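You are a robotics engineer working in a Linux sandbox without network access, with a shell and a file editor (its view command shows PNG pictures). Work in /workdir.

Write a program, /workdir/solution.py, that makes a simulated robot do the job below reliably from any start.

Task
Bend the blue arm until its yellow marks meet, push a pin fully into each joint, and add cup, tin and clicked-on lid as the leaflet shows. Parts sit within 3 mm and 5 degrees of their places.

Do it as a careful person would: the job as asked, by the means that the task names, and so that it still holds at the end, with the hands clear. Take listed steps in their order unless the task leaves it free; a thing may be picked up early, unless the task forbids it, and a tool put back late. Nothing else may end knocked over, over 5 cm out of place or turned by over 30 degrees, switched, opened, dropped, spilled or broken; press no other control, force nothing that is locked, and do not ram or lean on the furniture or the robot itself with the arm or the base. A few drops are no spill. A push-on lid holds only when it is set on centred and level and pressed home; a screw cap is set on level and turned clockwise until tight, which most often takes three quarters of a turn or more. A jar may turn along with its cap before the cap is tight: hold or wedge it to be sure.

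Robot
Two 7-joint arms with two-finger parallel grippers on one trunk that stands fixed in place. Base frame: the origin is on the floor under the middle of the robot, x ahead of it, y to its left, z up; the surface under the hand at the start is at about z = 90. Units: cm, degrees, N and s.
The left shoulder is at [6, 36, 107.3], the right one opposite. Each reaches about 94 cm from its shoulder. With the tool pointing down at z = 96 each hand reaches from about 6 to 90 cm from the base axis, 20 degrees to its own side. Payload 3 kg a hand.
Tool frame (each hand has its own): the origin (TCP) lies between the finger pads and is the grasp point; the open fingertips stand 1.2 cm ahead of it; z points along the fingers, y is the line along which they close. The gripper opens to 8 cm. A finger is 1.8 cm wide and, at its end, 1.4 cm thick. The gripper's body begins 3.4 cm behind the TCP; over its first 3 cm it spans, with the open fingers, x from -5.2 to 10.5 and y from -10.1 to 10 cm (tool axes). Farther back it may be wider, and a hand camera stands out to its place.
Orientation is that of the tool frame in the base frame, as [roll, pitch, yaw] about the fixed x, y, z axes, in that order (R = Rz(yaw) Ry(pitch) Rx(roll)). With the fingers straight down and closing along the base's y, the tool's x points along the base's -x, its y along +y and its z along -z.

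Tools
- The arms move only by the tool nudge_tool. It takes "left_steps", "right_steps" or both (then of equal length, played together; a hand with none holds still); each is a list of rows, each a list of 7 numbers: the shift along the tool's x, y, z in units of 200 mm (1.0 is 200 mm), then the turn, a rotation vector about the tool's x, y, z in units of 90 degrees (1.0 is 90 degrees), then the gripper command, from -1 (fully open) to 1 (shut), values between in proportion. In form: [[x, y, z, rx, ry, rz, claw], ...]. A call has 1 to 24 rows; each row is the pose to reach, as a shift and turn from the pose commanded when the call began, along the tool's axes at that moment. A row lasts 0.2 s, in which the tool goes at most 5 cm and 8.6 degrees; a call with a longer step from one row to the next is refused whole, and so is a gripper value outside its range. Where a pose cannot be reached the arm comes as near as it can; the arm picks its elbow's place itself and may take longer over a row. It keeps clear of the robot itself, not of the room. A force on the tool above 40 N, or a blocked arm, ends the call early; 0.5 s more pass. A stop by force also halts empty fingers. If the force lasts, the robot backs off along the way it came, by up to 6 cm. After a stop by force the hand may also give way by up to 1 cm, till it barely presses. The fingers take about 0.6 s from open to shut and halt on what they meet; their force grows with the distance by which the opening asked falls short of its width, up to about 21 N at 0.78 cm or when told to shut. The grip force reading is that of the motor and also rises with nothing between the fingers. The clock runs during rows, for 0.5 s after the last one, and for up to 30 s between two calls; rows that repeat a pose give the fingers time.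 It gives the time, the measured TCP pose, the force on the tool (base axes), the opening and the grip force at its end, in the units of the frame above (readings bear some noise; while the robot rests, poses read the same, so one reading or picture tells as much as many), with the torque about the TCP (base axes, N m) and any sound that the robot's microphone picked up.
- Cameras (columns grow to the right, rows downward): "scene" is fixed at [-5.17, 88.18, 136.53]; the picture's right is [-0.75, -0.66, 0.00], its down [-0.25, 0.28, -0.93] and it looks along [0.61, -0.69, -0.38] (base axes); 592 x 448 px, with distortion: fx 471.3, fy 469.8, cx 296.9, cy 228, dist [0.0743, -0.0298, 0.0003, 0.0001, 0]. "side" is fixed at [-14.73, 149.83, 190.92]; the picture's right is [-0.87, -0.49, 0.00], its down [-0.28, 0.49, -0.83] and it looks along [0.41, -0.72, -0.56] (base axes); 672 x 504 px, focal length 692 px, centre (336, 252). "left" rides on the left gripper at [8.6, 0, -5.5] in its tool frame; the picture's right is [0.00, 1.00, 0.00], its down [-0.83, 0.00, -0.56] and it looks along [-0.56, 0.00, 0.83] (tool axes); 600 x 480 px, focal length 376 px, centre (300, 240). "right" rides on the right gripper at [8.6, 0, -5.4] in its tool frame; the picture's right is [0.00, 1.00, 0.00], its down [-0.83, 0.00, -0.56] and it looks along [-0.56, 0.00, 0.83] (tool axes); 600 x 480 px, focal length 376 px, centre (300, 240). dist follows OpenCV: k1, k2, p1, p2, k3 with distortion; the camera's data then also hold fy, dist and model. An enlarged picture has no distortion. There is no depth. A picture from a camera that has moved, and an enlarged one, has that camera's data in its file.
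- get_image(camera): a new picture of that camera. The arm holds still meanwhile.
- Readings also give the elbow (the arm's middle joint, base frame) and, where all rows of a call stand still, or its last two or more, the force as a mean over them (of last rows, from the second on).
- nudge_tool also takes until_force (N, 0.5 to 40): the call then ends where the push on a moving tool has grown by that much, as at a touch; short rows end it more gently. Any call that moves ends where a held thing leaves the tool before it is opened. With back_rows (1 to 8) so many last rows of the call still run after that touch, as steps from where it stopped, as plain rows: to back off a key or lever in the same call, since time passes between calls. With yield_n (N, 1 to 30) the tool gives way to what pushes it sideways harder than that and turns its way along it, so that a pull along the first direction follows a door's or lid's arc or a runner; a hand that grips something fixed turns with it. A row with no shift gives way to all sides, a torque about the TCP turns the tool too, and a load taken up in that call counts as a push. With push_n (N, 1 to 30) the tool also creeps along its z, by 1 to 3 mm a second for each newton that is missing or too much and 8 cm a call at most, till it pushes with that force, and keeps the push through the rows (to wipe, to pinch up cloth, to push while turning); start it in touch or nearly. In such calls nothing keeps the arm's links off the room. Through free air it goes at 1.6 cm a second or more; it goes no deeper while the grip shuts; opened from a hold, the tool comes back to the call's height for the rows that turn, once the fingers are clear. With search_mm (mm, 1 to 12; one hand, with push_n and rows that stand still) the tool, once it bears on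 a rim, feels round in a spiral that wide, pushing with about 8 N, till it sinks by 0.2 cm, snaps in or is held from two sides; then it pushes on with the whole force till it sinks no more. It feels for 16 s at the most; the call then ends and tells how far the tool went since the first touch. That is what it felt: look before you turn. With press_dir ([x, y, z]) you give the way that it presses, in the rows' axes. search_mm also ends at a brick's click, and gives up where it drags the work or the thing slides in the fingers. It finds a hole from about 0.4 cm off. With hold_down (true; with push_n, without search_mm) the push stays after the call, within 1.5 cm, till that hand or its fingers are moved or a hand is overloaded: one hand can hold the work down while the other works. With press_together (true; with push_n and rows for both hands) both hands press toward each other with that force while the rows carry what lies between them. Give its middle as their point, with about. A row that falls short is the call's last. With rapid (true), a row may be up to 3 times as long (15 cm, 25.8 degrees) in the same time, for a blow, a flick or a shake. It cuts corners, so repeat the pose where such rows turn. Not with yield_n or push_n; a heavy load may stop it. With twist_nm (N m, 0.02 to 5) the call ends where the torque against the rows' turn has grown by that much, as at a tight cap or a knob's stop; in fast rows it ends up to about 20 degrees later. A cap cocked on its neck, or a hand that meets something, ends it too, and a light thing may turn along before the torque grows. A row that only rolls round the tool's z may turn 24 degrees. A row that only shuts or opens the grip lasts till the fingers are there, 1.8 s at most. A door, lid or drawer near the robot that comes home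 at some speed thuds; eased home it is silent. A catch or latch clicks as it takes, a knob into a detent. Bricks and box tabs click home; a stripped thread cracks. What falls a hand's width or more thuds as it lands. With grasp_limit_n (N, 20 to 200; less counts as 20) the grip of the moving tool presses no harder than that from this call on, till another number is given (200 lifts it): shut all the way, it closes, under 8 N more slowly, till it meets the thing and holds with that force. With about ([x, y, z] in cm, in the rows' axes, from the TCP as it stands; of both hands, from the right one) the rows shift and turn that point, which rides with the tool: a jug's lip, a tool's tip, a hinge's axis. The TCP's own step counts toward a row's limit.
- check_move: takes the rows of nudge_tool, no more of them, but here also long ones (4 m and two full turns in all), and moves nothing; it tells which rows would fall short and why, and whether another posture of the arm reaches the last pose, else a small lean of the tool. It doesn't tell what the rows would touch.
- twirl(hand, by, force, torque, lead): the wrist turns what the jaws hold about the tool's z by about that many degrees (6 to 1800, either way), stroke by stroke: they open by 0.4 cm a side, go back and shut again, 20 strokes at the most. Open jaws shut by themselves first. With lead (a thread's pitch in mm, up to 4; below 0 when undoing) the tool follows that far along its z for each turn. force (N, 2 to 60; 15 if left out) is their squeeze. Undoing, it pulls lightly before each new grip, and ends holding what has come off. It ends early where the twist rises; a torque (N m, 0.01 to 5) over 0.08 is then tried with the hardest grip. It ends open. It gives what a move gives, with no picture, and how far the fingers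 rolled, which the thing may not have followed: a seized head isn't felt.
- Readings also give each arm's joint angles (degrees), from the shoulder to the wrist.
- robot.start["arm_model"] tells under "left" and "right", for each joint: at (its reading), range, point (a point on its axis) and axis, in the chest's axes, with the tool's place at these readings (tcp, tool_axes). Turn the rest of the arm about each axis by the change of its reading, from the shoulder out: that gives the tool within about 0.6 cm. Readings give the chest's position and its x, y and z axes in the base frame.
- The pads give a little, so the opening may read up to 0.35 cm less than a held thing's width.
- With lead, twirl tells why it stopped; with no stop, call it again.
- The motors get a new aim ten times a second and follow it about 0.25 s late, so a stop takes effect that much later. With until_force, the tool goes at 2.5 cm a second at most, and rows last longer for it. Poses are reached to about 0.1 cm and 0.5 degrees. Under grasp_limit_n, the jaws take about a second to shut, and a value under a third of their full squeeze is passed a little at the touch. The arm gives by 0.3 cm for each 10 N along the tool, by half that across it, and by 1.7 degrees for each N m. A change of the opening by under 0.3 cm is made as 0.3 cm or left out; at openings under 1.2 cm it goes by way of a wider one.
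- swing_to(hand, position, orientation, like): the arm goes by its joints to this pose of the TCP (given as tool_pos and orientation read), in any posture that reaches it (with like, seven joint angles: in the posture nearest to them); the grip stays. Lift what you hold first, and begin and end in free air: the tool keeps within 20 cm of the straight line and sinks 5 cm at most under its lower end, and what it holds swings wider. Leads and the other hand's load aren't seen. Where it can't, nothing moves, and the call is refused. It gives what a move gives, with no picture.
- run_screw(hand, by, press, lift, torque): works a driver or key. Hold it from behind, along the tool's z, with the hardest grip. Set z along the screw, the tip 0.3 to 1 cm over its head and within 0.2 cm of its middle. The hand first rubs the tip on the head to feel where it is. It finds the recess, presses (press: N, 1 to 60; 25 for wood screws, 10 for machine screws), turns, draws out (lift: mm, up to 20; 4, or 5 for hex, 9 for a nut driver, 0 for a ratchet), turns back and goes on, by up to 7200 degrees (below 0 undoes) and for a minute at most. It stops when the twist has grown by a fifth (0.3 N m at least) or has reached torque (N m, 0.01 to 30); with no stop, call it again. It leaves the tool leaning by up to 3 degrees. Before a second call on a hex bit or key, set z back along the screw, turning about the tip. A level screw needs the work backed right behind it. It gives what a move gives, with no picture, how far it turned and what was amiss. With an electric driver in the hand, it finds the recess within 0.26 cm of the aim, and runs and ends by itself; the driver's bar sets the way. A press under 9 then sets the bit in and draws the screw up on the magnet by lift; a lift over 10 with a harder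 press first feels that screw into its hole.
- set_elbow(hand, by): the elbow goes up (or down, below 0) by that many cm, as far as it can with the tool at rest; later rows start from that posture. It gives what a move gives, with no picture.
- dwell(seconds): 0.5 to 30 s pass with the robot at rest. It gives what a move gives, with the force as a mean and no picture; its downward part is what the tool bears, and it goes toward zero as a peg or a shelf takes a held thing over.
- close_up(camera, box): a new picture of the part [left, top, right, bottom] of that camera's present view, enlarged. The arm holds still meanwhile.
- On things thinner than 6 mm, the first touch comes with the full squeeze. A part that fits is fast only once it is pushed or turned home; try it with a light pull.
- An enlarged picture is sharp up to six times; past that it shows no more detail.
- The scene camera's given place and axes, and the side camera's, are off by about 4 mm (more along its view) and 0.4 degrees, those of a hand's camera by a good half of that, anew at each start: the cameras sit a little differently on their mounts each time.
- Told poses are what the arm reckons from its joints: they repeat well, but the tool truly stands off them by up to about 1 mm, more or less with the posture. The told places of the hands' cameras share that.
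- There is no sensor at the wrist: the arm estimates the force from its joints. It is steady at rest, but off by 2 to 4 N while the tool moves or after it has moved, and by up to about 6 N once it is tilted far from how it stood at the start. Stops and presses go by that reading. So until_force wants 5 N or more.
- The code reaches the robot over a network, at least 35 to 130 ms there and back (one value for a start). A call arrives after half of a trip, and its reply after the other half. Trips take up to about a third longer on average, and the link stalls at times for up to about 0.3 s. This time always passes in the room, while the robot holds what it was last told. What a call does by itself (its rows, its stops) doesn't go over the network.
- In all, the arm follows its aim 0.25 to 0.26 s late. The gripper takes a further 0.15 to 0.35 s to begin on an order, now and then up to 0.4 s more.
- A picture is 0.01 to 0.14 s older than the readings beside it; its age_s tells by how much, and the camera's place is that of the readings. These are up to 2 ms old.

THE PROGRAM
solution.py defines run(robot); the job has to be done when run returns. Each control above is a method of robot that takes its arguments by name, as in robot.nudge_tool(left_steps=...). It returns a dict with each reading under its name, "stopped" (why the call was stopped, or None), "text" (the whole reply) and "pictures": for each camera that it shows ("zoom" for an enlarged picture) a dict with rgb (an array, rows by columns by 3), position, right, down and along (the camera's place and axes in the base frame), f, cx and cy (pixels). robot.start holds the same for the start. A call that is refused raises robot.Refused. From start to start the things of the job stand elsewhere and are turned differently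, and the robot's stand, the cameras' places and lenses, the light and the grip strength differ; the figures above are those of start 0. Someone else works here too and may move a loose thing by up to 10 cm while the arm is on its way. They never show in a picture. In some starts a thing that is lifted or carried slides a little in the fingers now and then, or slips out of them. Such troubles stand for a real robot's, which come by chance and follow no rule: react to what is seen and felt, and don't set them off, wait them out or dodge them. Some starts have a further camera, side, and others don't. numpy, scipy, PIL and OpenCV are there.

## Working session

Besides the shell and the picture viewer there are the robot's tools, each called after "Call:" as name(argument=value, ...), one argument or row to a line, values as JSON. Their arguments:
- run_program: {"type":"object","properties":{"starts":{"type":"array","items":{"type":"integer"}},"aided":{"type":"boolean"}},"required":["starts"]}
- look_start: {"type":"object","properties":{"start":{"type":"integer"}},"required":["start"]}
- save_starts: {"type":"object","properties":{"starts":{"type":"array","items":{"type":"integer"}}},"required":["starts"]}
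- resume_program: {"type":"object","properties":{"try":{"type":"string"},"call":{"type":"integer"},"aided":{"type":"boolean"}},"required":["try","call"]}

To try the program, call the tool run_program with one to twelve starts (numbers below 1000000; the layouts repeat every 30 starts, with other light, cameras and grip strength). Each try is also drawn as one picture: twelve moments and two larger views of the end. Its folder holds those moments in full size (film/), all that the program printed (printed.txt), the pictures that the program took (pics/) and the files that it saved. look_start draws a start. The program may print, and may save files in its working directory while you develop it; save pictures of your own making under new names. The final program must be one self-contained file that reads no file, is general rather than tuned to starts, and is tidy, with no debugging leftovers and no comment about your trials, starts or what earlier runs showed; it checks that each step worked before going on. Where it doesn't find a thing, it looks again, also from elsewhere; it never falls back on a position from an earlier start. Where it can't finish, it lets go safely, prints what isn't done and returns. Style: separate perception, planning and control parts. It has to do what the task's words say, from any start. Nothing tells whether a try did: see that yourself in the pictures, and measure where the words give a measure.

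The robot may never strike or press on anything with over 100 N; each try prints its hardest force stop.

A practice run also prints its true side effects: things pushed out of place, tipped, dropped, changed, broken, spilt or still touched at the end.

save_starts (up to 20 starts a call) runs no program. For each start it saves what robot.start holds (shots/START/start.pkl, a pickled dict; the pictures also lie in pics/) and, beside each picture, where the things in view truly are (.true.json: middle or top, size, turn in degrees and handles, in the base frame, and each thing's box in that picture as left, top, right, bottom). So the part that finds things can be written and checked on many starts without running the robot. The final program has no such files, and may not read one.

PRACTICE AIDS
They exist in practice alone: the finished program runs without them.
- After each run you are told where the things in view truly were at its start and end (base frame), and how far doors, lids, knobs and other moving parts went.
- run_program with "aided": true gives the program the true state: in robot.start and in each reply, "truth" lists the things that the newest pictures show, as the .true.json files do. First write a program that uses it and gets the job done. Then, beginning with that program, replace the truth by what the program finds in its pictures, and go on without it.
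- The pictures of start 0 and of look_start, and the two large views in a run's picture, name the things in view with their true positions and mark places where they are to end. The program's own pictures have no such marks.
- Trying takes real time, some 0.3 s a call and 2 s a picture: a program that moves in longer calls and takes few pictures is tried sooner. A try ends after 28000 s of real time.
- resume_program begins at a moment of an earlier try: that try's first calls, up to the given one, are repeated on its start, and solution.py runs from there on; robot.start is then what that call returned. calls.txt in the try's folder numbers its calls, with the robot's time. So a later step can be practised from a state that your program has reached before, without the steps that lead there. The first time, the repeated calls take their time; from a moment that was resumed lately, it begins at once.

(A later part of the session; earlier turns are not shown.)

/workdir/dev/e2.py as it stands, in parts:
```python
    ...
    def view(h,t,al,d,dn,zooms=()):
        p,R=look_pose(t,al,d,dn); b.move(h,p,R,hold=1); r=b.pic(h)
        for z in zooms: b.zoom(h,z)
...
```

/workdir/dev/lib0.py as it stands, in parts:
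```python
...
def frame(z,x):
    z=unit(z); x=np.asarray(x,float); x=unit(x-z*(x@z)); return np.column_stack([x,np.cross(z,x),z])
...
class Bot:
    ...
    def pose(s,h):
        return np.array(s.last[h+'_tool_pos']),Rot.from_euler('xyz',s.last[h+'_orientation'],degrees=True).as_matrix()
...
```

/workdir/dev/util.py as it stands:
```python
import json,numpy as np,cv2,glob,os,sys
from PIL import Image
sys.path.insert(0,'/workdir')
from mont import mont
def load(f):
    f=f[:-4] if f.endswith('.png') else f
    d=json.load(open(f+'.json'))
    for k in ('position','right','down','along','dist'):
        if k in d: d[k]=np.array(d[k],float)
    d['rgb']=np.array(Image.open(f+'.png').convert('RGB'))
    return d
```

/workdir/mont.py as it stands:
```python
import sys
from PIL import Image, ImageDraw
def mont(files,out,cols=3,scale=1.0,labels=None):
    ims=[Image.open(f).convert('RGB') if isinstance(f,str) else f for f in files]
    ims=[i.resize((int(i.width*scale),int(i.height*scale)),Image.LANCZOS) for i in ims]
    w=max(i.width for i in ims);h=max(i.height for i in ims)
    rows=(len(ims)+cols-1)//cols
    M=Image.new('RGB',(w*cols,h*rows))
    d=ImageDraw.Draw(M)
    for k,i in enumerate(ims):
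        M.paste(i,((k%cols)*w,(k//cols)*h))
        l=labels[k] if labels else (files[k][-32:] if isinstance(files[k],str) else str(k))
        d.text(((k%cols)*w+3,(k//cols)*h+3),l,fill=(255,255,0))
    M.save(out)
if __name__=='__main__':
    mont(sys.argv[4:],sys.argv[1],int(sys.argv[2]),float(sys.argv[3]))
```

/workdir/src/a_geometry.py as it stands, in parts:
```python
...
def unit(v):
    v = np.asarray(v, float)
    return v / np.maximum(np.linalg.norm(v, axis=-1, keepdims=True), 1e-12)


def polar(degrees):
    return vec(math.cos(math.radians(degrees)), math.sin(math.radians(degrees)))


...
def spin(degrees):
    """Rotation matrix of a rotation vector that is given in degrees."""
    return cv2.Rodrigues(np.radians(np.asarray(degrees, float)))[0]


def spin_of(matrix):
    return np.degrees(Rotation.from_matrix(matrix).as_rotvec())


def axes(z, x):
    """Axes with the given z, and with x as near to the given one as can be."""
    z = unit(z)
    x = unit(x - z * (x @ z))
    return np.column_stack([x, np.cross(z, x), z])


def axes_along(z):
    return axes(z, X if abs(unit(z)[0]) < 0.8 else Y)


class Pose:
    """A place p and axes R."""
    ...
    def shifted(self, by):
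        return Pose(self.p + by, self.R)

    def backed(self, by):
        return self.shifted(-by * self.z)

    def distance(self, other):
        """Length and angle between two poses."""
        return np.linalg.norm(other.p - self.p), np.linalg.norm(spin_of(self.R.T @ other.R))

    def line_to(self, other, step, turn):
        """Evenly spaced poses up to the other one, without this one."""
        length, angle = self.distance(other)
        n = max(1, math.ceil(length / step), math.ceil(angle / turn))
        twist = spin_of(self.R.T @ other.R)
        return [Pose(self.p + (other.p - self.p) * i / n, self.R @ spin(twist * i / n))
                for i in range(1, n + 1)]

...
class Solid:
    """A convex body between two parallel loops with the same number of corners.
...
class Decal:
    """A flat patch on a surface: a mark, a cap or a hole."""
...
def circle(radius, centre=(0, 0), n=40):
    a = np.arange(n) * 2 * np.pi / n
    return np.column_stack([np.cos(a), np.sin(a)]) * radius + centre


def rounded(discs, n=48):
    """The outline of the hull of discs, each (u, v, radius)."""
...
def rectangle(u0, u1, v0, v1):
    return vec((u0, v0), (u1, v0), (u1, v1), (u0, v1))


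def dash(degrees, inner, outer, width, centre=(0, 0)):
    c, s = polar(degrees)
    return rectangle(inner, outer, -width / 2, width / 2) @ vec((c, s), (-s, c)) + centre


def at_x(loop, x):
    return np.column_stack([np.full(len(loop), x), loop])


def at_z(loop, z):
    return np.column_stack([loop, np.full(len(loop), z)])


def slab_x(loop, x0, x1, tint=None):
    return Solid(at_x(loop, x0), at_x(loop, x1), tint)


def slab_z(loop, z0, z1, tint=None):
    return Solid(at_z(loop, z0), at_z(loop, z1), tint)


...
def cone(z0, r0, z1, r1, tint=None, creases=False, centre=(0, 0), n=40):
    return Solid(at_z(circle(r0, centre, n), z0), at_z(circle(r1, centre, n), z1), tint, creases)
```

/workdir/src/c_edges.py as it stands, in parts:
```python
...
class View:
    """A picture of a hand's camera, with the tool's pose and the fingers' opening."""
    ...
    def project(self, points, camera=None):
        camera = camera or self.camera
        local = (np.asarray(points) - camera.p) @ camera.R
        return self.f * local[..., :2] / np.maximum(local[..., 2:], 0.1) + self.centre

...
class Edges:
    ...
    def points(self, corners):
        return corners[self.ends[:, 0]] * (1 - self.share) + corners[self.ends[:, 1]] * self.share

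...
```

View /tmp/m.png

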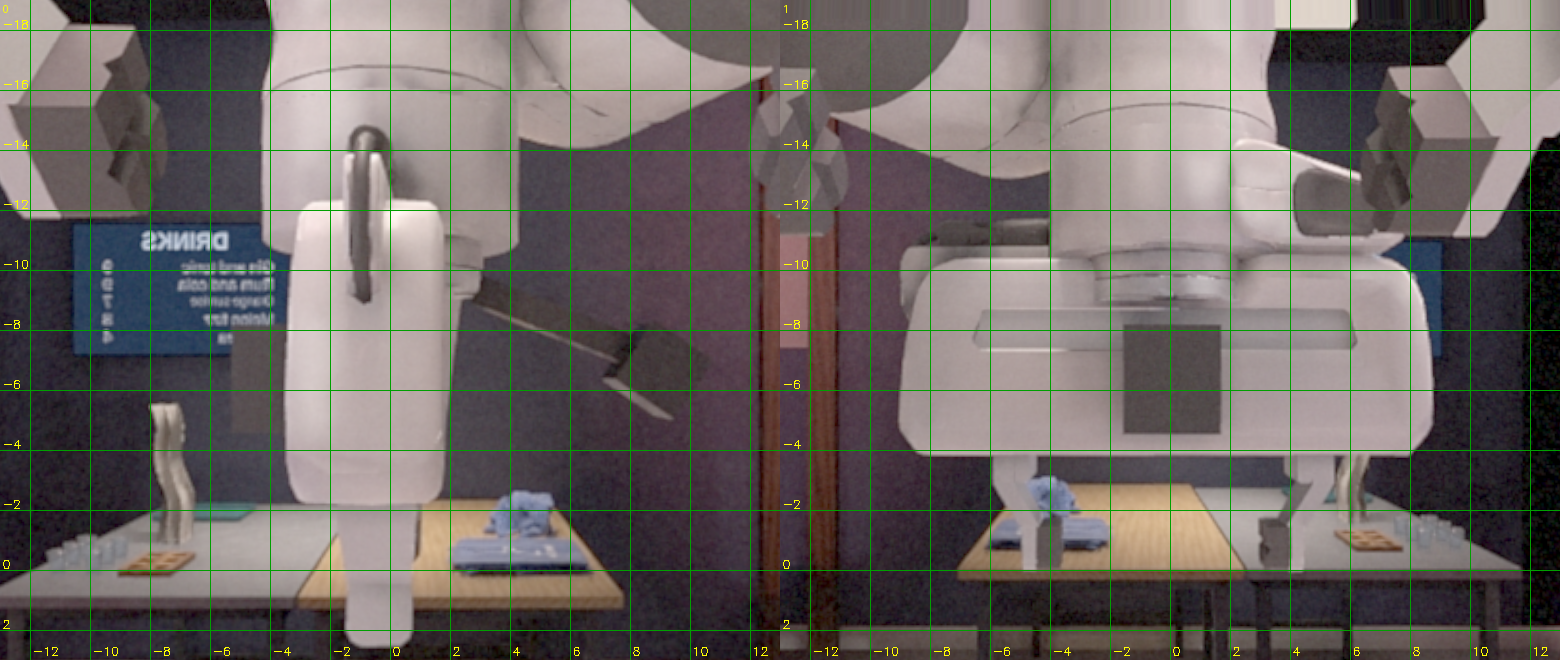

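```bash
cd /workdir; cat > src/b_shapes.py <<'E'

# --------------------------------------------------------------------------
# Shapes of the parts and of the robot's hand
# --------------------------------------------------------------------------

BLUE = (-0.5, -0.5, 1.0)
NOT_BLUE = (0.5, 0.5, -1.0)
HOLE = (0.0, 0.0, -1.0)
DARK = (-0.33, -0.33, -0.33)
LIGHT = (0.33, 0.33, 0.33)
METAL = (0.0, 0.0, 0.0)
RED = (1.0, -0.5, -0.5)
ORANGE = (1.0, 0.0, -1.0)

# The blue arm, drawn with its marks together. Its frame stands on the table under the turret's
# axis, x runs along the three level joints, and the arm reaches toward -y.
JOINTS = ("turret", "shoulder", "elbow", "wrist")
JOINT_RANGES = ((-45, 60), (-30, 45), (-90, 15), (-45, 75))
PLATE = (-9.0, 8.5, -17.5, 9.0)
PLATE_TOP, BASE_TOP, TURRET_TOP = 0.75, 3.8, 5.0
SHOULDER = vec(0, 10.5)
ELBOW = 17 * polar(110)
WRIST = 14 * polar(235)
FRONT = (-2.15, -0.38)
BACK = (-0.13, 1.9)
WRIST_RING = vec(-1.27, -6.6, 0.58)
CUP_RING = vec(-5.8, -13.5, 1.35)
# For each joint: the link that has the mouth of its pin's hole, the mouth, and the way in.
HOLES = (
    (1, np.append(5.52 * polar(121.9), TURRET_TOP), -Z),
    (2, np.append(FRONT[0], 1.9 * polar(80)), X),
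    (2, np.append(FRONT[0], ELBOW + 1.9 * polar(70)), X),
    (4, np.append(FRONT[0], 1.9 * polar(90)), X),
)


def blue_arm_links():
    """Solids and decals of base, turret, upper arm, forearm and wrist, each in its own frame."""
    def face_mark(degrees, inner, outer, centre, x):
        return Decal(at_x(dash(degrees, inner, outer, 0.36, centre), x), -X, NOT_BLUE)

    def top_mark(inner, outer, z):
        return Decal(at_z(dash(195, inner, outer, 0.36), z), Z, NOT_BLUE)

    def cap(centre):
        return Decal(at_x(circle(0.86, centre, 20), FRONT[0] - 0.09), -X, NOT_BLUE)

    def hole(joint):
        _, mouth, way = HOLES[joint]
        return Decal(Pose(mouth, axes_along(way))(at_z(circle(0.33, n=12), 0)), -way, HOLE)

    def motor(centre):
        return slab_x(circle(2.3, centre, 16), BACK[1], 3.5)

    origin, r = vec(0, 0), 1.25
    plate = [(x, y, r) for x in (PLATE[0] + r, PLATE[1] - r) for y in (PLATE[2] + r, PLATE[3] - r)]
    c, s = polar(235)
    cover = rectangle(4.15, 10.3, 3.0, 4.5) @ vec((c, s), (s, -c))
    base = [slab_z(rounded(plate, 16), 0, PLATE_TOP, DARK), cone(PLATE_TOP, 7.47, BASE_TOP, 7.47, BLUE),
            top_mark(6.67, 7.43, BASE_TOP), cone(PLATE_TOP, 2.42, CUP_RING[2], 2.42, centre=CUP_RING[:2], n=16)]
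    turret = [cone(BASE_TOP, 6.58, TURRET_TOP, 6.58, BLUE),
              slab_x(rounded([(*SHOULDER, 3.57), (-2.9, TURRET_TOP, 0.1), (2.9, TURRET_TOP, 0.1)]), *BACK, BLUE),
              motor(SHOULDER), top_mark(5.36, 6.56, TURRET_TOP), hole(0),
              face_mark(10, 2.85, 3.52, SHOULDER, BACK[0])]
    upper = [slab_x(rounded([(0, 0, 2.8), (*ELBOW, 2.56)]), *FRONT, BLUE), cap(origin), cap(ELBOW), hole(1), hole(2),
             face_mark(10, 1.78, 2.62, origin, FRONT[0]), face_mark(125, 1.57, 2.41, ELBOW, FRONT[0])]
    forearm = [slab_x(rounded([(0, 0, 3.28), (*WRIST, 3.18)]), *BACK, BLUE), slab_x(cover, 0.3, 1.6, BLUE),
               motor(origin), motor(WRIST),
               face_mark(125, 2.54, 3.17, origin, BACK[0]), face_mark(40, 2.51, 3.12, WRIST, BACK[0])]
    wrist = [slab_x(rounded([(0, 0, 2.51), (-3.18, 0, 0.99)]), *FRONT, BLUE), cap(origin), hole(3),
             face_mark(40, 1.56, 2.41, origin, FRONT[0]),
             cone(-WRIST_RING[2], 2.56, WRIST_RING[2], 2.56, METAL, True, WRIST_RING[:2], 24)]
    return base, turret, upper, forearm, wrist


LINKS = blue_arm_links()


def link_poses(values):
    """Frames of the five links for values (x, y, z, yaw, and the four joint angles)."""
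    poses = [Pose(values[:3], spin(Z * values[3]))]
    for pivot, axis, angle in zip((vec(0, 0), SHOULDER, ELBOW, WRIST), (Z, X, X, X), values[4:8]):
        poses.append(poses[-1] @ Pose(np.append(0, pivot), spin(axis * angle)))
    return poses


def blue_arm(values):
    return [(item, pose) for items, pose in zip(LINKS, link_poses(values)) for item in items]


# A pin's frame lies in the middle of its head, with z toward the tip.
HEAD_RADIUS, HEAD_HALF, SHAFT_RADIUS, PIN_TIP = 0.8, 0.9, 0.3, 4.5
PIN = [cone(-HEAD_HALF, HEAD_RADIUS, HEAD_HALF, HEAD_RADIUS, RED, n=24),
       cone(HEAD_HALF, SHAFT_RADIUS, PIN_TIP - 0.3, SHAFT_RADIUS, METAL, n=12),
       cone(PIN_TIP - 0.3, SHAFT_RADIUS, PIN_TIP, 0.15, METAL, n=12)]

# Tin, lid and cup have their frames in the middle of the foot.
TIN_FLANGE, TIN_TOP, LID_TOP, CUP_TOP = 4.0, 7.0, 3.4, 5.25
VESSELS = {
    "tin": [cone(0, 1.7, TIN_FLANGE, 2.0, METAL), cone(TIN_FLANGE, 2.35, 4.35, 2.35, METAL),
            cone(4.35, 2.0, TIN_TOP, 2.0, METAL), Decal(at_z(circle(1.9), TIN_TOP), Z, DARK)],
    "lid": [cone(0, 2.35, 1.22, 2.35, METAL, True), cone(1.22, 2.35, 2.0, 0.88),
            cone(2.0, 0.88, 3.3, 0.88, METAL, n=24)],
    "cup": [cone(0, 1.78, CUP_TOP, 2.54, ORANGE)],
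}
HOLDER = box(-8.5, 8.5, -2.5, 2.5, 0, 4, DARK)


def finger_solids(gap, margin=0.0):
    """The two fingers in the tool's frame."""
    solids = []
    for sign in (1, -1):
        def section(half, inner, outer, z):
            span = sorted((sign * (gap / 2 + inner - margin), sign * (gap / 2 + outer + margin)))
            return at_z(rectangle(-half - margin, half + margin, *span), z)
        solids += [Solid(section(0.9, 0, 1.4, 1.2 + margin), section(0.9, 0, 1.4, -0.7)),
                   Solid(section(0.9, 0.3, 1.4, -0.7), section(1.05, 1.0, 2.6, -2.4)),
                   Solid(section(1.05, 1.0, 2.6, -2.4), section(1.05, 1.0, 2.6, -3.6))]
    return solids

E
cat > src/f_kinematics.py <<'E'

# --------------------------------------------------------------------------
# Planning: the robot's kinematics
# --------------------------------------------------------------------------


class Chain:
    """One of the robot's arms, from the model that the robot tells at the start."""

    def __init__(self, model, chest):
        self.at = np.array(model["at"], float)
        self.low, self.high = np.array(model["range"], float).T
        self.points = chest(model["point"])
        self.axes = unit(np.array(model["axis"], float) @ chest.R.T)
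        tool_axes = Rotation.from_matrix(np.array(model["tool_axes"], float).T).as_matrix()
        self.home = chest @ Pose(model["tcp"], tool_axes)
        self.cross = np.array([np.cross(np.eye(3), a) for a in self.axes])
        self.square = self.cross @ self.cross

    def frames(self, q):
        """For joint angles of shape (n, 7): how each link has turned and shifted from the model's."""
        angle = np.radians(q - self.at)[..., None, None]
        turns = np.eye(3) + np.sin(angle) * self.cross + (1 - np.cos(angle)) * self.square
        shifts = self.points - np.einsum("njab,jb->nja", turns, self.points)
        for j in range(1, 7):
            shifts[:, j] = shifts[:, j - 1] + np.einsum("nab,nb->na", turns[:, j - 1], shifts[:, j])
            turns[:, j] = turns[:, j - 1] @ turns[:, j]
        return turns, shifts

    def tool(self, q):
        turns, shifts = self.frames(np.atleast_2d(q))
        return Pose(shifts[0, 6], turns[0, 6]) @ self.home

    def room(self, q):
        """Degrees to the nearest joint limit."""
        return np.minimum(q - self.low, self.high - q).min(-1)

    def solve(self, places, turns, seeds, steps=40):
        """Joint angles for a batch of tool poses, kept off the limits, and which were reached."""
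        q = np.array(seeds, float)
        for step in range(steps + 1):
            R, p = self.frames(q)
            tip = p[:, 6] + R[:, 6] @ self.home.p
            twist = Rotation.from_matrix(turns @ (R[:, 6] @ self.home.R).transpose(0, 2, 1)).as_rotvec()
            error = np.hstack([places - tip, 30 * twist])
            if step == steps:
                return q, np.linalg.norm(error, axis=1) < 0.15
            ways = np.einsum("njab,jb->nja", R, self.axes)
            arms = tip[:, None] - p - np.einsum("njab,jb->nja", R, self.points)
            J = np.concatenate([np.cross(ways, arms), 30 * ways], 2)
            inverse = J @ np.linalg.inv(J.transpose(0, 2, 1) @ J + 2.0 * np.eye(6))
            away = np.exp((self.low - q) / 15) - np.exp((q - self.high) / 15)
            away *= 0.4 * (step < steps - 4)
            change = away + np.einsum("njk,nk->nj", inverse, error - np.einsum("njk,nj->nk", J, away))
            change = np.degrees(change)
            change *= np.minimum(1, 25 / np.maximum(np.abs(change).max(1, keepdims=True), 1e-9))
            q = np.clip(q + change, self.low + 1, self.high - 1)

E
cat > dev/env.py <<'E'
from util import *
import pickle
for f in sorted(glob.glob('/workdir/src/*.py')): exec(compile(open(f).read(),f,'exec'))
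def start(s): return pickle.load(open(f'/workdir/shots/{s}/start.pkl','rb'))
def chains(s):
    st=start(s);ch=Pose(st['chest position'],np.array(st['chest axes']).T)
    return {h:Chain(st['arm_model'][h],ch) for h in HANDS}
CAMR=np.column_stack([[0,1,0],unit([-0.8265,0,-0.5629]),unit([-0.5629,0,0.8265])])
def mkview(f,hand='right',gap=8):
    d=load(f);v=View(d,hand,None,gap);v.tool=v.told@Pose((8.6,0,-5.45),CAMR).inverse();v.name=f;return v
def draw(e,agree=None,k=1):
    im=np.clip(255*(e.view.rgb/255)**0.7,0,255).astype(np.uint8);im=cv2.resize(im,None,fx=k,fy=k,interpolation=cv2.INTER_CUBIC)
    for i,p in enumerate(e.pixels):
        c=(0,255,0) if agree is not None and agree[i] else (255,0,0)
        cv2.circle(im,tuple(int(round(a*16)) for a in (p+.5)*k-.5),12,c,-1,cv2.LINE_AA,4)
    return Image.fromarray(im)
E
cat > dev/ik1.py <<'E'
from env import *
import time
C=chains(1)
t=C['right'].tool(vec(112.0, -17.2, -101.5, 137.4, -26.3, -13.6, 0.2));print(t.p,'expect 65.6 -19.73 109.01')
rng=np.random.default_rng(0)
def best(h,pose,n=24):
    c=C[h];seeds=c.at+rng.normal(size=(n,7))*[30,20,30,20,60,30,80];seeds=np.clip(seeds,c.low+5,c.high-5)
    q,ok=c.solve(np.tile(pose.p,(n,1)),np.tile(pose.R,(n,1,1)),seeds,60)
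    R,p=c.frames(q);el=p[:,3]+R[:,3]@c.points[3]
    ok&=el[:,2]>105
    if not ok.any(): return -1,None
    r=np.where(ok,c.room(q),-1);i=r.argmax();return r[i],q[i]
t0=time.time()
for h in HANDS:
  for beta in (-15,0,25):
    for P in ((55.4,-1,102.4),(60.4,24,102.4),(55.4,-6.5,118.3),(60.4,18.5,118.3),(55.4,-15.3,107),(60.4,10,107)):
        row=[]
        for roll in range(0,360,30):
            R=spin(X*roll)@axes(X,-Z)@spin(Y*-beta)
            row.append(int(best(h,Pose(P,R))[0]))
        print(h,beta,P,row)
print(time.time()-t0)
E
cd dev; python3 ik1.py
```

```text
[ 65.58743845 -19.7503844  109.01280195] expect 65.6 -19.73 109.01
left -15 (55.4, -1, 102.4) [23, 26, 43, 48, 48, 47, 44, 42, 29, 21, 23, 24]
left -15 (60.4, 24, 102.4) [8, 16, 23, 29, 30, 15, 18, 13, -1, -1, -1, -1]
left -15 (55.4, -6.5, 118.3) [36, 50, 59, 59, 57, 55, 53, 30, 33, 33, 42, 31]
left -15 (60.4, 18.5, 118.3) [34, 34, 39, 38, 37, 27, 14, 1, -1, 1, 13, 25]
left -15 (55.4, -15.3, 107) [29, 39, 54, 67, 59, 56, 49, 41, 47, 46, 42, 23]
left -15 (60.4, 10, 107) [21, 21, 39, 42, 41, 33, 21, 21, 9, 1, 7, 21]
left 0 (55.4, -1, 102.4) [12, 17, 32, 44, 41, 44, 45, 44, 44, 45, 40, 29]
left 0 (60.4, 24, 102.4) [4, -1, 4, 4, 6, 6, 4, 4, 4, 4, 4, 4]
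left 0 (55.4, -6.5, 118.3) [20, 26, 48, 54, 54, 53, 54, 54, 53, 53, 39, 18]
left 0 (60.4, 18.5, 118.3) [13, 17, 20, 20, 20, 20, 19, 19, 19, 19, 19, 19]
left 0 (55.4, -15.3, 107) [8, 22, 44, 53, 57, 53, 52, 52, 51, 52, 43, 17]
left 0 (60.4, 10, 107) [4, 14, 24, 27, 28, 28, 28, 25, 25, 24, 25, 28]
left 25 (55.4, -1, 102.4) [21, 12, 15, 3, 12, 35, 45, 48, 51, 53, 53, 41]
left 25 (60.4, 24, 102.4) [27, 23, 17, 4, 3, 10, 17, 33, 31, 31, 28, -1]
left 25 (55.4, -6.5, 118.3) [15, 9, 12, 15, 36, 54, 57, 62, 65, 60, 40, 25]
left 25 (60.4, 18.5, 118.3) [21, 3, -1, 4, 22, 40, 41, 40, 40, 38, 35, 23]
left 25 (55.4, -15.3, 107) [8, 8, 18, 19, 34, 61, 67, 73, 69, 64, 42, 24]
left 25 (60.4, 10, 107) [39, 23, 5, -1, 5, 18, 44, 43, 44, 45, 42, 41]
right -15 (55.4, -1, 102.4) [20, 28, 21, 17, 18, 38, 42, 44, 45, 46, 41, 24]
right -15 (60.4, 24, 102.4) [24, 13, 44, 41, 45, 45, 50, 48, 46, 47, 51, 36]
right -15 (55.4, -6.5, 118.3) [20, 34, 26, 16, 14, 23, 36, 39, 40, 41, 41, 34]
right -15 (60.4, 18.5, 118.3) [42, 32, 30, 35, 37, 52, 52, 55, 65, 68, 68, 53]
right -15 (55.4, -15.3, 107) [20, 15, 4, -1, 5, 8, 19, 23, 29, 29, 28, 18]
right -15 (60.4, 10, 107) [31, 21, 32, 25, 24, 28, 48, 52, 62, 63, 52, 36]
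right 0 (55.4, -1, 102.4) [9, 43, 42, 36, 43, 43, 37, 37, 41, 39, 31, 16]
right 0 (60.4, 24, 102.4) [8, 12, 42, 54, 54, 55, 55, 55, 55, 55, 48, 24]
right 0 (55.4, -6.5, 118.3) [32, 30, 39, 37, 40, 40, 39, 39, 37, 39, 37, 18]
right 0 (60.4, 18.5, 118.3) [22, 13, 33, 55, 56, 59, 61, 68, 61, 57, 55, 36]
right 0 (55.4, -15.3, 107) [14, 23, 21, 23, 23, 23, 23, 23, 23, 23, 21, 13]
right 0 (60.4, 10, 107) [7, 23, 48, 53, 49, 51, 51, 52, 53, 51, 40, 21]
right 25 (55.4, -1, 102.4) [11, 36, 49, 50, 49, 45, 45, 32, 10, 2, 17, 20]
right 25 (60.4, 24, 102.4) [-1, 14, 32, 38, 43, 53, 59, 62, 46, 29, 22, 8]
right 25 (55.4, -6.5, 118.3) [33, 38, 41, 44, 45, 43, 41, 43, 21, 4, -1, 18]
right 25 (60.4, 18.5, 118.3) [8, 12, 28, 50, 65, 71, 77, 70, 52, 28, 21, 13]
right 25 (55.4, -15.3, 107) [24, 24, 28, 31, 32, 31, 33, 21, 3, -1, 3, -1]
right 25 (60.4, 10, 107) [15, 26, 45, 67, 72, 70, 65, 54, 24, 10, 10, 10]
21.071716785430908
```

```bash
cd /workdir; cat > dev/lib1.py <<'E'

class Bot:
    def __init__(s,robot):
        s.r=robot; s.last=robot.start; s.grip={'left':-1.,'right':-1.}
        st=robot.start;ch=Pose(st['chest position'],np.array(st['chest axes']).T)
        s.C={h:Chain(st['arm_model'][h],ch) for h in HANDS} if 'arm_model' in st else None
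        s.rng=np.random.default_rng(0)
    def pose(s,h): return Pose(s.last[h+'_tool_pos'],Rotation.from_euler('xyz',s.last[h+'_orientation'],degrees=True).as_matrix())
    def q(s,h): return np.array(s.last[h+'_joint angles'])
    def call(s,name,**k):
        r=getattr(s.r,name)(**k)
        if 'left_tool_pos' in r: s.last=r
        return r
    def rows(s,h,poses,g):
        I=s.pose(h).inverse()
        return [[*map(float,(I@P).p/20),*map(float,spin_of((I@P).R)/90),float(g)] for P in poses]
    def rep(s,h,P,tag=''):
        r=s.last;N=s.pose(h)
        print(tag,h,'t',r['t'],'at',N.p,'err',np.round(N.p-P.p,2),round(N.distance(P)[1],2),'F',r[h+'_force'],'T',r[h+'_ft_torque'],'gap',r[h+'_finger_gap'],r[h+'_grip_force'],'q',r[h+'_joint angles'])
        extra=[l for l in r['text'].split('\n') if not l.startswith(('left_','right_','t:','chest')) and 'joints allow' not in l]
        if extra or r['stopped']: print('    >>',r['stopped'],extra)
    def opening(s,h,gap): s.grip[h]=float(1-gap/4)
    def move(s,h,P,step=3.0,ang=7.0,hold=0,**k): return s.path(h,s.pose(h).line_to(P,step,ang)+[P]*hold,**k)
    def path(s,h,ps,**k):
        for i in range(0,len(ps),22):
            r=s.call('nudge_tool',**{h+'_steps':s.rows(h,ps[i:i+22],s.grip[h])},**k)
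            if r['stopped']: break
        s.rep(h,ps[-1]);return r
    def ik(s,h,poses,n=32):
        c=s.C[h];q=c.at+s.rng.normal(size=(n,7))*[30,20,30,20,60,30,80];q[:4]=s.q(h);q=np.clip(q,c.low+5,c.high-5);sc=np.full(n,30.)
        for i,P in enumerate(poses):
            qn,ok=c.solve(np.tile(P.p,(n,1)),np.tile(P.R,(n,1,1)),q,40 if i==0 else 12)
            if i==0: q0=qn
            q=qn;R,p=c.frames(q);el=p[:,3]+R[:,3]@c.points[3]
            sc=np.minimum(sc,np.where(ok&(el[:,2]>112),c.room(q),-100))
        i=(sc-0.04*np.linalg.norm(q0-s.q(h),axis=1)).argmax();return q0[i],sc[i]
    def swing(s,h,poses):
        q,sc=s.ik(h,poses);P=poses[0];print('like',q.round(1),sc)
        r=s.call('swing_to',hand=h,position=[float(a) for a in P.p],orientation=[float(a) for a in Rotation.from_matrix(P.R).as_euler('xyz',degrees=True)],like=[float(a) for a in q]);s.rep(h,P,'swing')
    def pic(s,h): return s.call('get_image',camera=h)
    def zoom(s,h,box): return s.call('close_up',camera=h,box=box)
    def zoomat(s,h,P,w=100):
        v=View(s.r.start['pictures'][h],h,None,8) if h in s.r.start['pictures'] else None
        if h in HANDS:
            cam=s.pose(h)@Pose((8.6,0,-5.45),np.column_stack([[0,1,0],unit([-0.8265,0,-0.5629]),unit([-0.5629,0,0.8265])]));l=cam.inverse()(P);u=376*l[:2]/l[2]+(300,240)
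        else: u=v.project(P)
        return s.zoom(h,[float(a) for a in (max(0,u[0]-w),max(0,u[1]-.8*w),min(590,u[0]+w),min(446 if h=='scene' else 480,u[1]+.8*w))])
    def truth(s,tag=''):
        r=s.pic('scene');print('TRUTH',tag,[(t['name'][-9:],t.get('now',t['centre']),t.get('tilt','')) for t in r.get('truth',[]) if 'leaflet' not in t['name']])
E
cat > dev/e3.py <<'E'
def run(robot):
    b=Bot(robot)
    O=[63.5,8.5,90,0]
    def grasp(link,q,p,z,x): return link_poses(np.r_[O,q])[link]@Pose(p,axes(z,x))
    b.move('left',b.pose('left').shifted(vec(0,0,8)));b.move('right',b.pose('right').shifted(vec(-5,-10,10)))
    d=np.r_[0,polar(110)];n=np.r_[0,polar(20)]
    G=lambda q:grasp(2,q,X*-1.27+11*d+1.0*n,-n,d)
    b.opening('left',5)
    b.swing('left',[G([30,30,0,0]).backed(10),G([30,30,0,0]),G([0,30,0,0]),G([0,0,0,0]),G([0,0,0,0]).backed(8)])
    b.move('left',G([30,30,0,0]),step=2);b.opening('left',0);b.move('left',b.pose('left'),hold=3);b.truth()
    for a in (27,24,12): b.path('left',[G([a,30,0,0])]*2) if a>20 else b.path('left',[G([x,30,0,0]) for x in (21,18,15,12)])
    b.path('left',[G([x,30,0,0]) for x in (9,6,3,1,0,0)]);b.truth()
    b.path('left',[G([0,x,0,0]) for x in (28,26,24)]);b.truth()
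    b.path('left',[G([0,x,0,0]) for x in (21,18,15,12,9,6,3,1,0,0)]);b.truth()
    b.opening('left',5);b.move('left',b.pose('left'),hold=3);b.move('left',b.pose('left').backed(10));b.truth()
    b.swing('left',[Pose((45,35,125),np.diag([-1.,1,-1]))])
    d=np.r_[0,polar(235)];n=np.r_[0,polar(145)]
    G=lambda q:grasp(3,q,X*0.88+8.0*d+2.2*n,-n,-d)
    b.opening('right',4)
    b.swing('right',[G([0,0,-60,0]).backed(8),G([0,0,-60,0]),G([0,0,-30,0]),G([0,0,0,0]),G([0,0,0,0]).backed(8)])
    b.move('right',G([0,0,-60,0]),step=2);b.opening('right',0);b.move('right',b.pose('right'),hold=3);b.truth()
    b.path('right',[G([0,0,x,0]) for x in (-57,-54,-51)]);b.truth()
    b.path('right',[G([0,0,x,0]) for x in list(range(-48,0,4))+[-1,0,0]]);b.truth()
    b.opening('right',4);b.move('right',b.pose('right'),hold=3);b.move('right',b.pose('right').backed(10));b.truth()
    z=unit(vec(0,.5,-.87))
    G=lambda q:grasp(4,q,vec(-1.27,-6.6,0),z,Y)
    b.opening('right',8)
    b.move('right',G([0,0,0,45]).backed(8))
    b.move('right',G([0,0,0,45]),step=2);b.opening('right',0);b.move('right',b.pose('right'),hold=3);b.truth()
    b.path('right',[G([0,0,0,x]) for x in (42,39,36)]);b.truth()
    b.path('right',[G([0,0,0,x]) for x in list(range(32,0,-4))+[1,0,0]]);b.truth()
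    b.opening('right',8);b.move('right',b.pose('right'),hold=3);b.move('right',b.pose('right').backed(10));b.truth()
E
cat src/*.py dev/lib1.py dev/e3.py > solution.py
```

```text
(no output)
```

Call:
run_program(
  starts=[1],
  aided=true,
)

```text
start 1: the program ran to its end; ended at 57 s after 41 calls; force stops 0; side effects: none; picture: runs/005_start1/film.png
truly, at the start (base frame, cm): red locking pin middle [49.3, 34.1, 90.8], turned -120.0 degrees; red locking pin middle [66.8, 23.2, 90.8], turned 108.0 degrees; red locking pin middle [45.9, 44.4, 90.8], turned 107.0 degrees; red locking pin middle [57.0, 49.9, 90.8], turned -131.0 degrees; small shaker tin middle [50.2, -27.0, 93.5], turned 150.0 degrees; small orange cup middle [58.2, -44.5, 92.6], turned -43.0 degrees; small shaker lid middle [62.9, -25.0, 91.7], turned 82.0 degrees; blue forearm middle [74.1, -7.6, 108.7], turned to -60.0 degrees (shut -90.0, open 15.0); blue wrist middle [75.9, -15.6, 105.1], turned to 45.0 degrees (shut -45.0, open 75.0); blue upper arm middle [65.6, 2.4, 105.8], turned to 30.0 degrees (shut -30.0, open 45.0); pin holder middle [60.0, 31.0, 92.0], turned -90.0 degrees; blue turret middle [64.0, 8.8, 96.9], turned to 30.0 degrees (shut -45.0, open 60.0); leaflet middle [87.7, 25.7, 103.3], turned -83.0 degrees
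truly, at the end (base frame, cm): red locking pin middle [49.3, 34.1, 90.8], turned -120.0 degrees; red locking pin middle [66.8, 23.2, 90.8], turned 108.0 degrees; red locking pin middle [45.9, 44.4, 90.8], turned 107.0 degrees; red locking pin middle [57.0, 49.9, 90.8], turned -131.0 degrees; small shaker tin middle [50.2, -27.0, 93.5], turned 150.0 degrees; small orange cup middle [58.2, -44.5, 92.6], turned -43.0 degrees; small shaker lid middle [62.9, -25.0, 91.7], turned 82.0 degrees; blue wrist middle [62.2, -6.6, 105.1], turned to -0.5 degrees (shut -45.0, open 75.0); blue forearm middle [64.6, -1.2, 111.1], turned to 0.3 degrees (shut -90.0, open 15.0); blue upper arm middle [62.2, 5.8, 108.3], turned to -0.6 degrees (shut -30.0, open 45.0); blue turret middle [64.1, 8.5, 96.9], turned to 0.0 degrees (shut -45.0, open 60.0); pin holder middle [60.0, 31.0, 92.0], turned -90.0 degrees
truly, parts that move: blue forearm turns from -90 (shut) to 15 (open) degrees: -60 at the start, -60 to 0.3 on the way, 0.3 at the end; blue wrist turns from -45 (shut) to 75 (open) degrees: 45 at the start, -0.5 to 45.1 on the way, -0.5 at the end; blue upper arm turns from -30 (shut) to 45 (open) degrees: 30 at the start, -0.7 to 30 on the way, -0.6 at the end; blue turret turns from -45 (shut) to 60 (open) degrees: 30 at the start, -0.1 to 30.3 on the way, 0 at the end
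 -0.4, 1.9] T [-0.53, 0.11, 0.12] gap 5.17 24.5 q [71.7, 52.8, -76.6, 119.0, 118.3, 112.4, 51.5]
TRUTH  [('cking pin', [49.3, 34.1, 90.8], 90), ('cking pin', [66.8, 23.2, 90.8], 90), ('cking pin', [45.9, 44.4, 90.8], 90), ('cking pin', [57.0, 49.9, 90.8], 90), ('haker tin', [50.2, -27.0, 93.5], 0), ('range cup', [58.2, -44.5, 92.6], 0), ('haker lid', [62.9, -25.0, 91.7], 0), ('lue wrist', 45.0, ''), ('e forearm', -0.1, ''), ('upper arm', -0.6, ''), ('ue turret', -0.1, ''), ('in holder', [60.0, 31.0, 92.0], 0)]
 right t 50.0 at [ 62.23 -10.75 101.1 ] err [ 0.   -0.07 -0.03] 0.36 F [-1.9, -1.1, 0.1] T [-0.2, 0.1, 0.42] gap 5.17 24.4 q [75.3, 53.8, -81.8, 118.2, 112.6, 108.9, 53.8]
TRUTH  [('cking pin', [49.3, 34.1, 90.8], 90), ('cking pin', [66.8, 23.2, 90.8], 90), ('cking pin', [45.9, 44.4, 90.8], 90), ('cking pin', [57.0, 49.9, 90.8], 90), ('haker tin', [50.2, -27.0, 93.5], 0), ('range cup', [58.2, -44.5, 92.6], 0), ('haker lid', [62.9, -25.0, 91.7], 0), ('lue wrist', 36.5, ''), ('e forearm', -0.2, ''), ('upper arm', -0.6, ''), ('ue turret', 0.1, ''), ('in holder', [60.0, 31.0, 92.0], 0)]
 right t 53.2 at [ 62.26 -11.99 105.07] err [ 0.03 -0.05  0.06] 0.31 F [-0.8, -4.3, 0.0] T [-0.07, 0.18, 0.33] gap 5.17 24.7 q [84.9, 65.4, -98.8, 109.7, 91.0, 102.6, 66.2]
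    >> None ['heard: click, click, click']
TRUTH  [('cking pin', [49.3, 34.1, 90.8], 90), ('cking pin', [66.8, 23.2, 90.8], 90), ('cking pin', [45.9, 44.4, 90.8], 90), ('cking pin', [57.0, 49.9, 90.8], 90), ('haker tin', [50.2, -27.0, 93.5], 0), ('range cup', [58.2, -44.5, 92.6], 0), ('haker lid', [62.9, -25.0, 91.7], 0), ('lue wrist', -0.2, ''), ('e forearm', 0.3, ''), ('upper arm', -0.6, ''), ('ue turret', 0.1, ''), ('in holder', [60.0, 31.0, 92.0], 0)]
 right t 55.2 at [ 62.25 -11.87 105.05] err [-0.01  0.12 -0.02] 0.76 F [1.7, -2.4, 1.6] T [-0.06, 0.05, 0.1] gap 7.96 0.0 q [85.5, 65.7, -99.0, 110.1, 91.2, 102.0, 66.6]
 right t 56.6 at [ 62.17 -16.83 113.74] err [-0.02 -0.04 -0.01] 0.0 F [-0.6, -0.5, 0.7] T [-0.09, -0.06, -0.13] gap 7.96 0.1 q [81.2, 60.4, -106.2, 105.0, 84.2, 109.4, 66.6]
TRUTH  [('cking pin', [49.3, 34.1, 90.8], 90), ('cking pin', [66.8, 23.2, 90.8], 90), ('cking pin', [45.9, 44.4, 90.8], 90), ('cking pin', [57.0, 49.9, 90.8], 90), ('haker tin', [50.2, -27.0, 93.5], 0), ('range cup', [58.2, -44.5, 92.6], 0), ('haker lid', [62.9, -25.0, 91.7], 0), ('lue wrist', -0.5, ''), ('e forearm', 0.3, ''), ('upper arm', -0.6, ''), ('ue turret', 0.0, ''), ('in holder', [60.0, 31.0, 92.0], 0)]
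```

```bash
cd /workdir; sed -E "s/\('(cking pin|haker tin|range cup|haker lid|in holder)', \[[^]]*\], [0-9]+\),? ?//g" runs/005_start1/printed.txt | cut -c1-230; cat runs/005_start1/calls.txt | tail -3
```

```text
 left t 1.3 at [ 54.63  28.63 130.1 ] err [-0.06  0.03  0.01] 0.0 F [1.1, -1.5, 0.4] T [0.02, 0.2, -0.09] gap 8.0 0.0 q [5.6, -9.9, 2.7, 95.8, 0.5, 94.1, 8.2]
 right t 3.0 at [ 48.39 -28.31 126.97] err [-0.08  0.    0.06] 0.14 F [0.6, -0.6, -0.3] T [0.1, 0.03, 0.05] gap 8.0 0.1 q [10.3, -22.0, -0.1, 112.5, 0.0, 89.5, 10.2]
like [-74.9 -37.5  81.5 112.8  78.6  64.5 100.5] 18.53330002243888
swing left t 6.2 at [ 63.09   6.74 115.94] err [ 0.01  0.05 -0.06] 0.31 F [-3.5, 0.1, -1.6] T [0.05, -0.13, 0.32] gap 8.0 0.0 q [-74.4, -35.0, 82.4, 112.8, 76.4, 62.4, 101.2]
 left t 7.8 at [ 66.34   1.03 108.34] err [ 0.05 -0.09  0.  ] 0.14 F [-2.6, 0.6, -1.0] T [-0.08, 0.04, 0.32] gap 5.0 0.0 q [-87.7, -40.7, 100.4, 106.8, 85.2, 56.8, 99.2]
 left t 9.9 at [ 66.3    0.98 108.34] err [-0.04 -0.05  0.  ] 0.17 F [-2.9, -0.7, -0.1] T [0.09, 0.44, 0.46] gap 2.02 25.4 q [-87.7, -40.6, 100.4, 106.8, 85.2, 56.8, 99.3]
TRUTH  [('upper arm', 30.0, ''), ('e forearm', -60.0, ''), ('ue turret', 30.3, ''), ('lue wrist', 45.0, ''), ]
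 left t 11.1 at [ 65.93   0.87 108.36] err [ 0.03 -0.12  0.02] 0.32 F [-0.6, -2.8, -1.1] T [-0.12, 0.55, 0.61] gap 2.02 25.1 q [-88.0, -39.8, 100.7, 106.8, 84.7, 58.3, 97.0]
 left t 12.2 at [ 65.47   0.76 108.35] err [-0.04 -0.11  0.01] 0.22 F [-0.6, -5.7, -0.6] T [-0.19, 0.31, 0.3] gap 2.02 24.7 q [-88.5, -38.9, 101.0, 106.7, 84.0, 60.3, 94.1]
 left t 13.6 at [ 63.8    0.51 108.35] err [-0.08 -0.11  0.01] 0.14 F [-0.9, -9.6, -1.6] T [-0.01, 0.21, 0.52] gap 2.02 25.5 q [-90.7, -36.1, 102.4, 106.0, 80.9, 67.4, 85.1]
    >> None ['heard: click']
 left t 15.5 at [ 62.16   0.61 108.36] err [-0.07 -0.11  0.02] 0.16 F [-2.1, -9.8, -0.6] T [-0.06, 0.27, 0.27] gap 2.02 25.2 q [-93.6, -34.3, 104.2, 104.5, 77.2, 75.0, 76.7]
    >> None ['heard: click']
TRUTH  [('upper arm', 29.9, ''), ('e forearm', -59.9, ''), ('ue turret', -0.0, ''), ('lue wrist', 45.0, ''), ]
 left t 16.9 at [ 62.14   1.44 109.11] err [-0.09 -0.14  0.  ] 0.32 F [-7.1, -15.3, 1.2] T [0.07, -0.02, 0.59] gap 2.02 25.5 q [-95.0, -31.5, 105.0, 106.5, 80.8, 76.0, 73.1]
TRUTH  [('upper arm', 24.2, ''), ('e forearm', -59.9, ''), ('ue turret', -0.1, ''), ('lue wrist', 45.0, ''), ]
 left t 19.8 at [ 62.15   5.71 111.29] err [-0.08  0.03  0.11] 0.32 F [-9.1, -8.8, 2.0] T [-0.15, 0.15, 0.03] gap 2.02 24.8 q [-104.5, -24.0, 109.8, 113.7, 95.2, 85.6, 60.1]
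    >> None ['heard: click, click']
TRUTH  [('upper arm', -0.6, ''), ('e forearm', -59.8, ''), ('ue turret', -0.0, ''), ('lue wrist', 45.0, ''), ]
 left t 22.2 at [ 62.15   5.7  111.29] err [ 0.   -0.01  0.  ] 0.0 F [-1.8, -0.2, -1.2] T [-0.03, 0.02, 0.08] gap 5.02 0.0 q [-104.3, -23.9, 109.7, 113.7, 95.2, 85.5, 60.1]
 left t 23.6 at [ 62.39  15.67 114.71] err [ 0.22  0.59 -0.05] 0.1 F [-0.3, -1.2, 2.1] T [0.26, 0.22, 0.15] gap 5.02 0.0 q [-108.2, -19.6, 102.7, 114.0, 86.7, 93.2, 59.8]
TRUTH  [('upper arm', -0.6, ''), ('ue turret', 0.0, ''), ('e forearm', -59.8, ''), ('lue wrist', 45.0, ''), ]
like [-61.9 -45.4  40.8 119.8  27.9  96.8 -27.1] 30.0
swing left t 26.7 at [ 44.97  34.98 124.99] err [-0.03 -0.02 -0.01] 0.25 F [1.5, -1.0, -0.7] T [0.06, 0.16, -0.11] gap 5.02 0.1 q [-57.6, -43.3, 38.9, 120.3, 25.6, 95.1, -24.5]
like [  54.4   60.  -109.8   34.5   81.1  126.4  100. ] 18.952074856677797
swing right t 31.2 at [ 64.38  -4.4  127.3 ] err [ 0.   -0.01 -0.03] 0.27 F [1.0, -1.1, 1.5] T [0.12, 0.04, 0.07] gap 8.0 0.1 q [55.2, 55.9, -98.2, 34.3, 69.3, 123.2, 100.9]
 right t 32.6 at [ 64.32  -5.18 119.47] err [-0.06 -0.09  0.11] 0.36 F [0.5, -1.5, 0.6] T [0.26, -0.05, 0.09] gap 3.99 0.0 q [72.6, 68.6, -110.0, 65.6, 71.6, 115.9, 88.1]
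 right t 34.5 at [ 64.38  -5.09 119.42] err [ 0.06  0.09 -0.05] 0.17 F [0.6, -2.4, -0.2] T [0.3, -0.04, 0.15] gap 2.18 25.6 q [72.5, 68.6, -109.9, 65.3, 71.6, 115.9, 88.1]
TRUTH  [('e forearm', -59.8, ''), ('lue wrist', 45.0, ''), ('upper arm', -0.5, ''), ('ue turret', 0.0, ''), ]
 right t 35.9 at [ 64.41  -5.57 118.14] err [ 0.03 -0.12  0.03] 0.3 F [0.2, -3.7, 3.5] T [-0.02, -0.15, 0.14] gap 2.18 25.2 q [76.0, 67.4, -108.1, 74.5, 75.6, 112.5, 85.6]
TRUTH  [('e forearm', -51.7, ''), ('lue wrist', 45.0, ''), ('upper arm', -0.1, ''), ('ue turret', 0.1, ''), ]
 right t 39.8 at [ 64.39  -3.67 111.15] err [ 0.01  0.04 -0.03] 0.16 F [-0.4, -5.8, 2.5] T [-0.26, -0.23, 0.13] gap 2.18 24.9 q [82.6, 56.4, -92.5, 105.5, 108.6, 103.7, 71.7]
    >> None ['heard: click, click, click, click']
TRUTH  [('e forearm', -0.3, ''), ('lue wrist', 45.0, ''), ('upper arm', -0.7, ''), ('ue turret', 0.0, ''), ]
 right t 41.8 at [ 64.37  -3.54 111.13] err [-0.02  0.13 -0.02] 0.14 F [0.1, -1.6, 1.3] T [-0.26, -0.01, 0.13] gap 3.99 0.1 q [82.7, 56.4, -92.5, 105.5, 108.7, 103.6, 71.8]
 right t 43.2 at [ 64.38 -11.73 116.89] err [-0.    0.02  0.05] 0.1 F [1.1, -0.1, 2.3] T [-0.39, 0.17, 0.18] gap 3.99 0.0 q [77.6, 52.5, -98.5, 104.5, 102.4, 112.1, 70.4]
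TRUTH  [('e forearm', -0.1, ''), ('lue wrist', 45.0, ''), ('upper arm', -0.7, ''), ('ue turret', 0.0, ''), ]
 right t 45.3 at [ 62.11 -17.7  102.36] err [-0.12  0.03 -0.07] 0.44 F [0.9, 0.0, 1.8] T [-0.51, -0.01, 0.21] gap 7.98 0.0 q [65.5, 51.9, -80.1, 119.8, 112.6, 119.6, 49.3]
 right t 46.7 at [ 62.21 -10.05 100.37] err [-0.02 -0.04  0.03] 0.33 F [0.1, -0.5, 1.2] T [-0.45, 0.08, 0.07] gap 7.98 0.0 q [71.7, 52.8, -76.6, 119.0, 118.5, 112.5, 51.8]
 right t 48.6 at [ 62.2  -10.04 100.35] err [-0.01  0.01 -0.02] 0.36 F [0.1, -0.4, 1.9] T [-0.53, 0.11, 0.12] gap 5.17 24.5 q [71.7, 52.8, -76.6, 119.0, 118.3, 112.4, 51.5]
TRUTH  [('lue wrist', 45.0, ''), ('e forearm', -0.1, ''), ('upper arm', -0.6, ''), ('ue turret', -0.1, ''), ]
 right t 50.0 at [ 62.23 -10.75 101.1 ] err [ 0.   -0.07 -0.03] 0.36 F [-1.9, -1.1, 0.1] T [-0.2, 0.1, 0.42] gap 5.17 24.4 q [75.3, 53.8, -81.8, 118.2, 112.6, 108.9, 53.8]
TRUTH  [('lue wrist', 36.5, ''), ('e forearm', -0.2, ''), ('upper arm', -0.6, ''), ('ue turret', 0.1, ''), ]
 right t 53.2 at [ 62.26 -11.99 105.07] err [ 0.03 -0.05  0.06] 0.31 F [-0.8, -4.3, 0.0] T [-0.07, 0.18, 0.33] gap 5.17 24.7 q [84.9, 65.4, -98.8, 109.7, 91.0, 102.6, 66.2]
    >> None ['heard: click, click, click']
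TRUTH  [('lue wrist', -0.2, ''), ('e forearm', 0.3, ''), ('upper arm', -0.6, ''), ('ue turret', 0.1, ''), ]
 right t 55.2 at [ 62.25 -11.87 105.05] err [-0.01  0.12 -0.02] 0.76 F [1.7, -2.4, 1.6] T [-0.06, 0.05, 0.1] gap 7.96 0.0 q [85.5, 65.7, -99.0, 110.1, 91.2, 102.0, 66.6]
 right t 56.6 at [ 62.17 -16.83 113.74] err [-0.02 -0.04 -0.01] 0.0 F [-0.6, -0.5, 0.7] T [-0.09, -0.06, -0.13] gap 7.96 0.1 q [81.2, 60.4, -106.2, 105.0, 84.2, 109.4, 66.6]
TRUTH  [('lue wrist', -0.5, ''), ('e forearm', 0.3, ''), ('upper arm', -0.6, ''), ('ue turret', 0.0, ''), ]
39 55.2 s nudge_tool
40 56.6 s nudge_tool
41 56.8 s get_image
```

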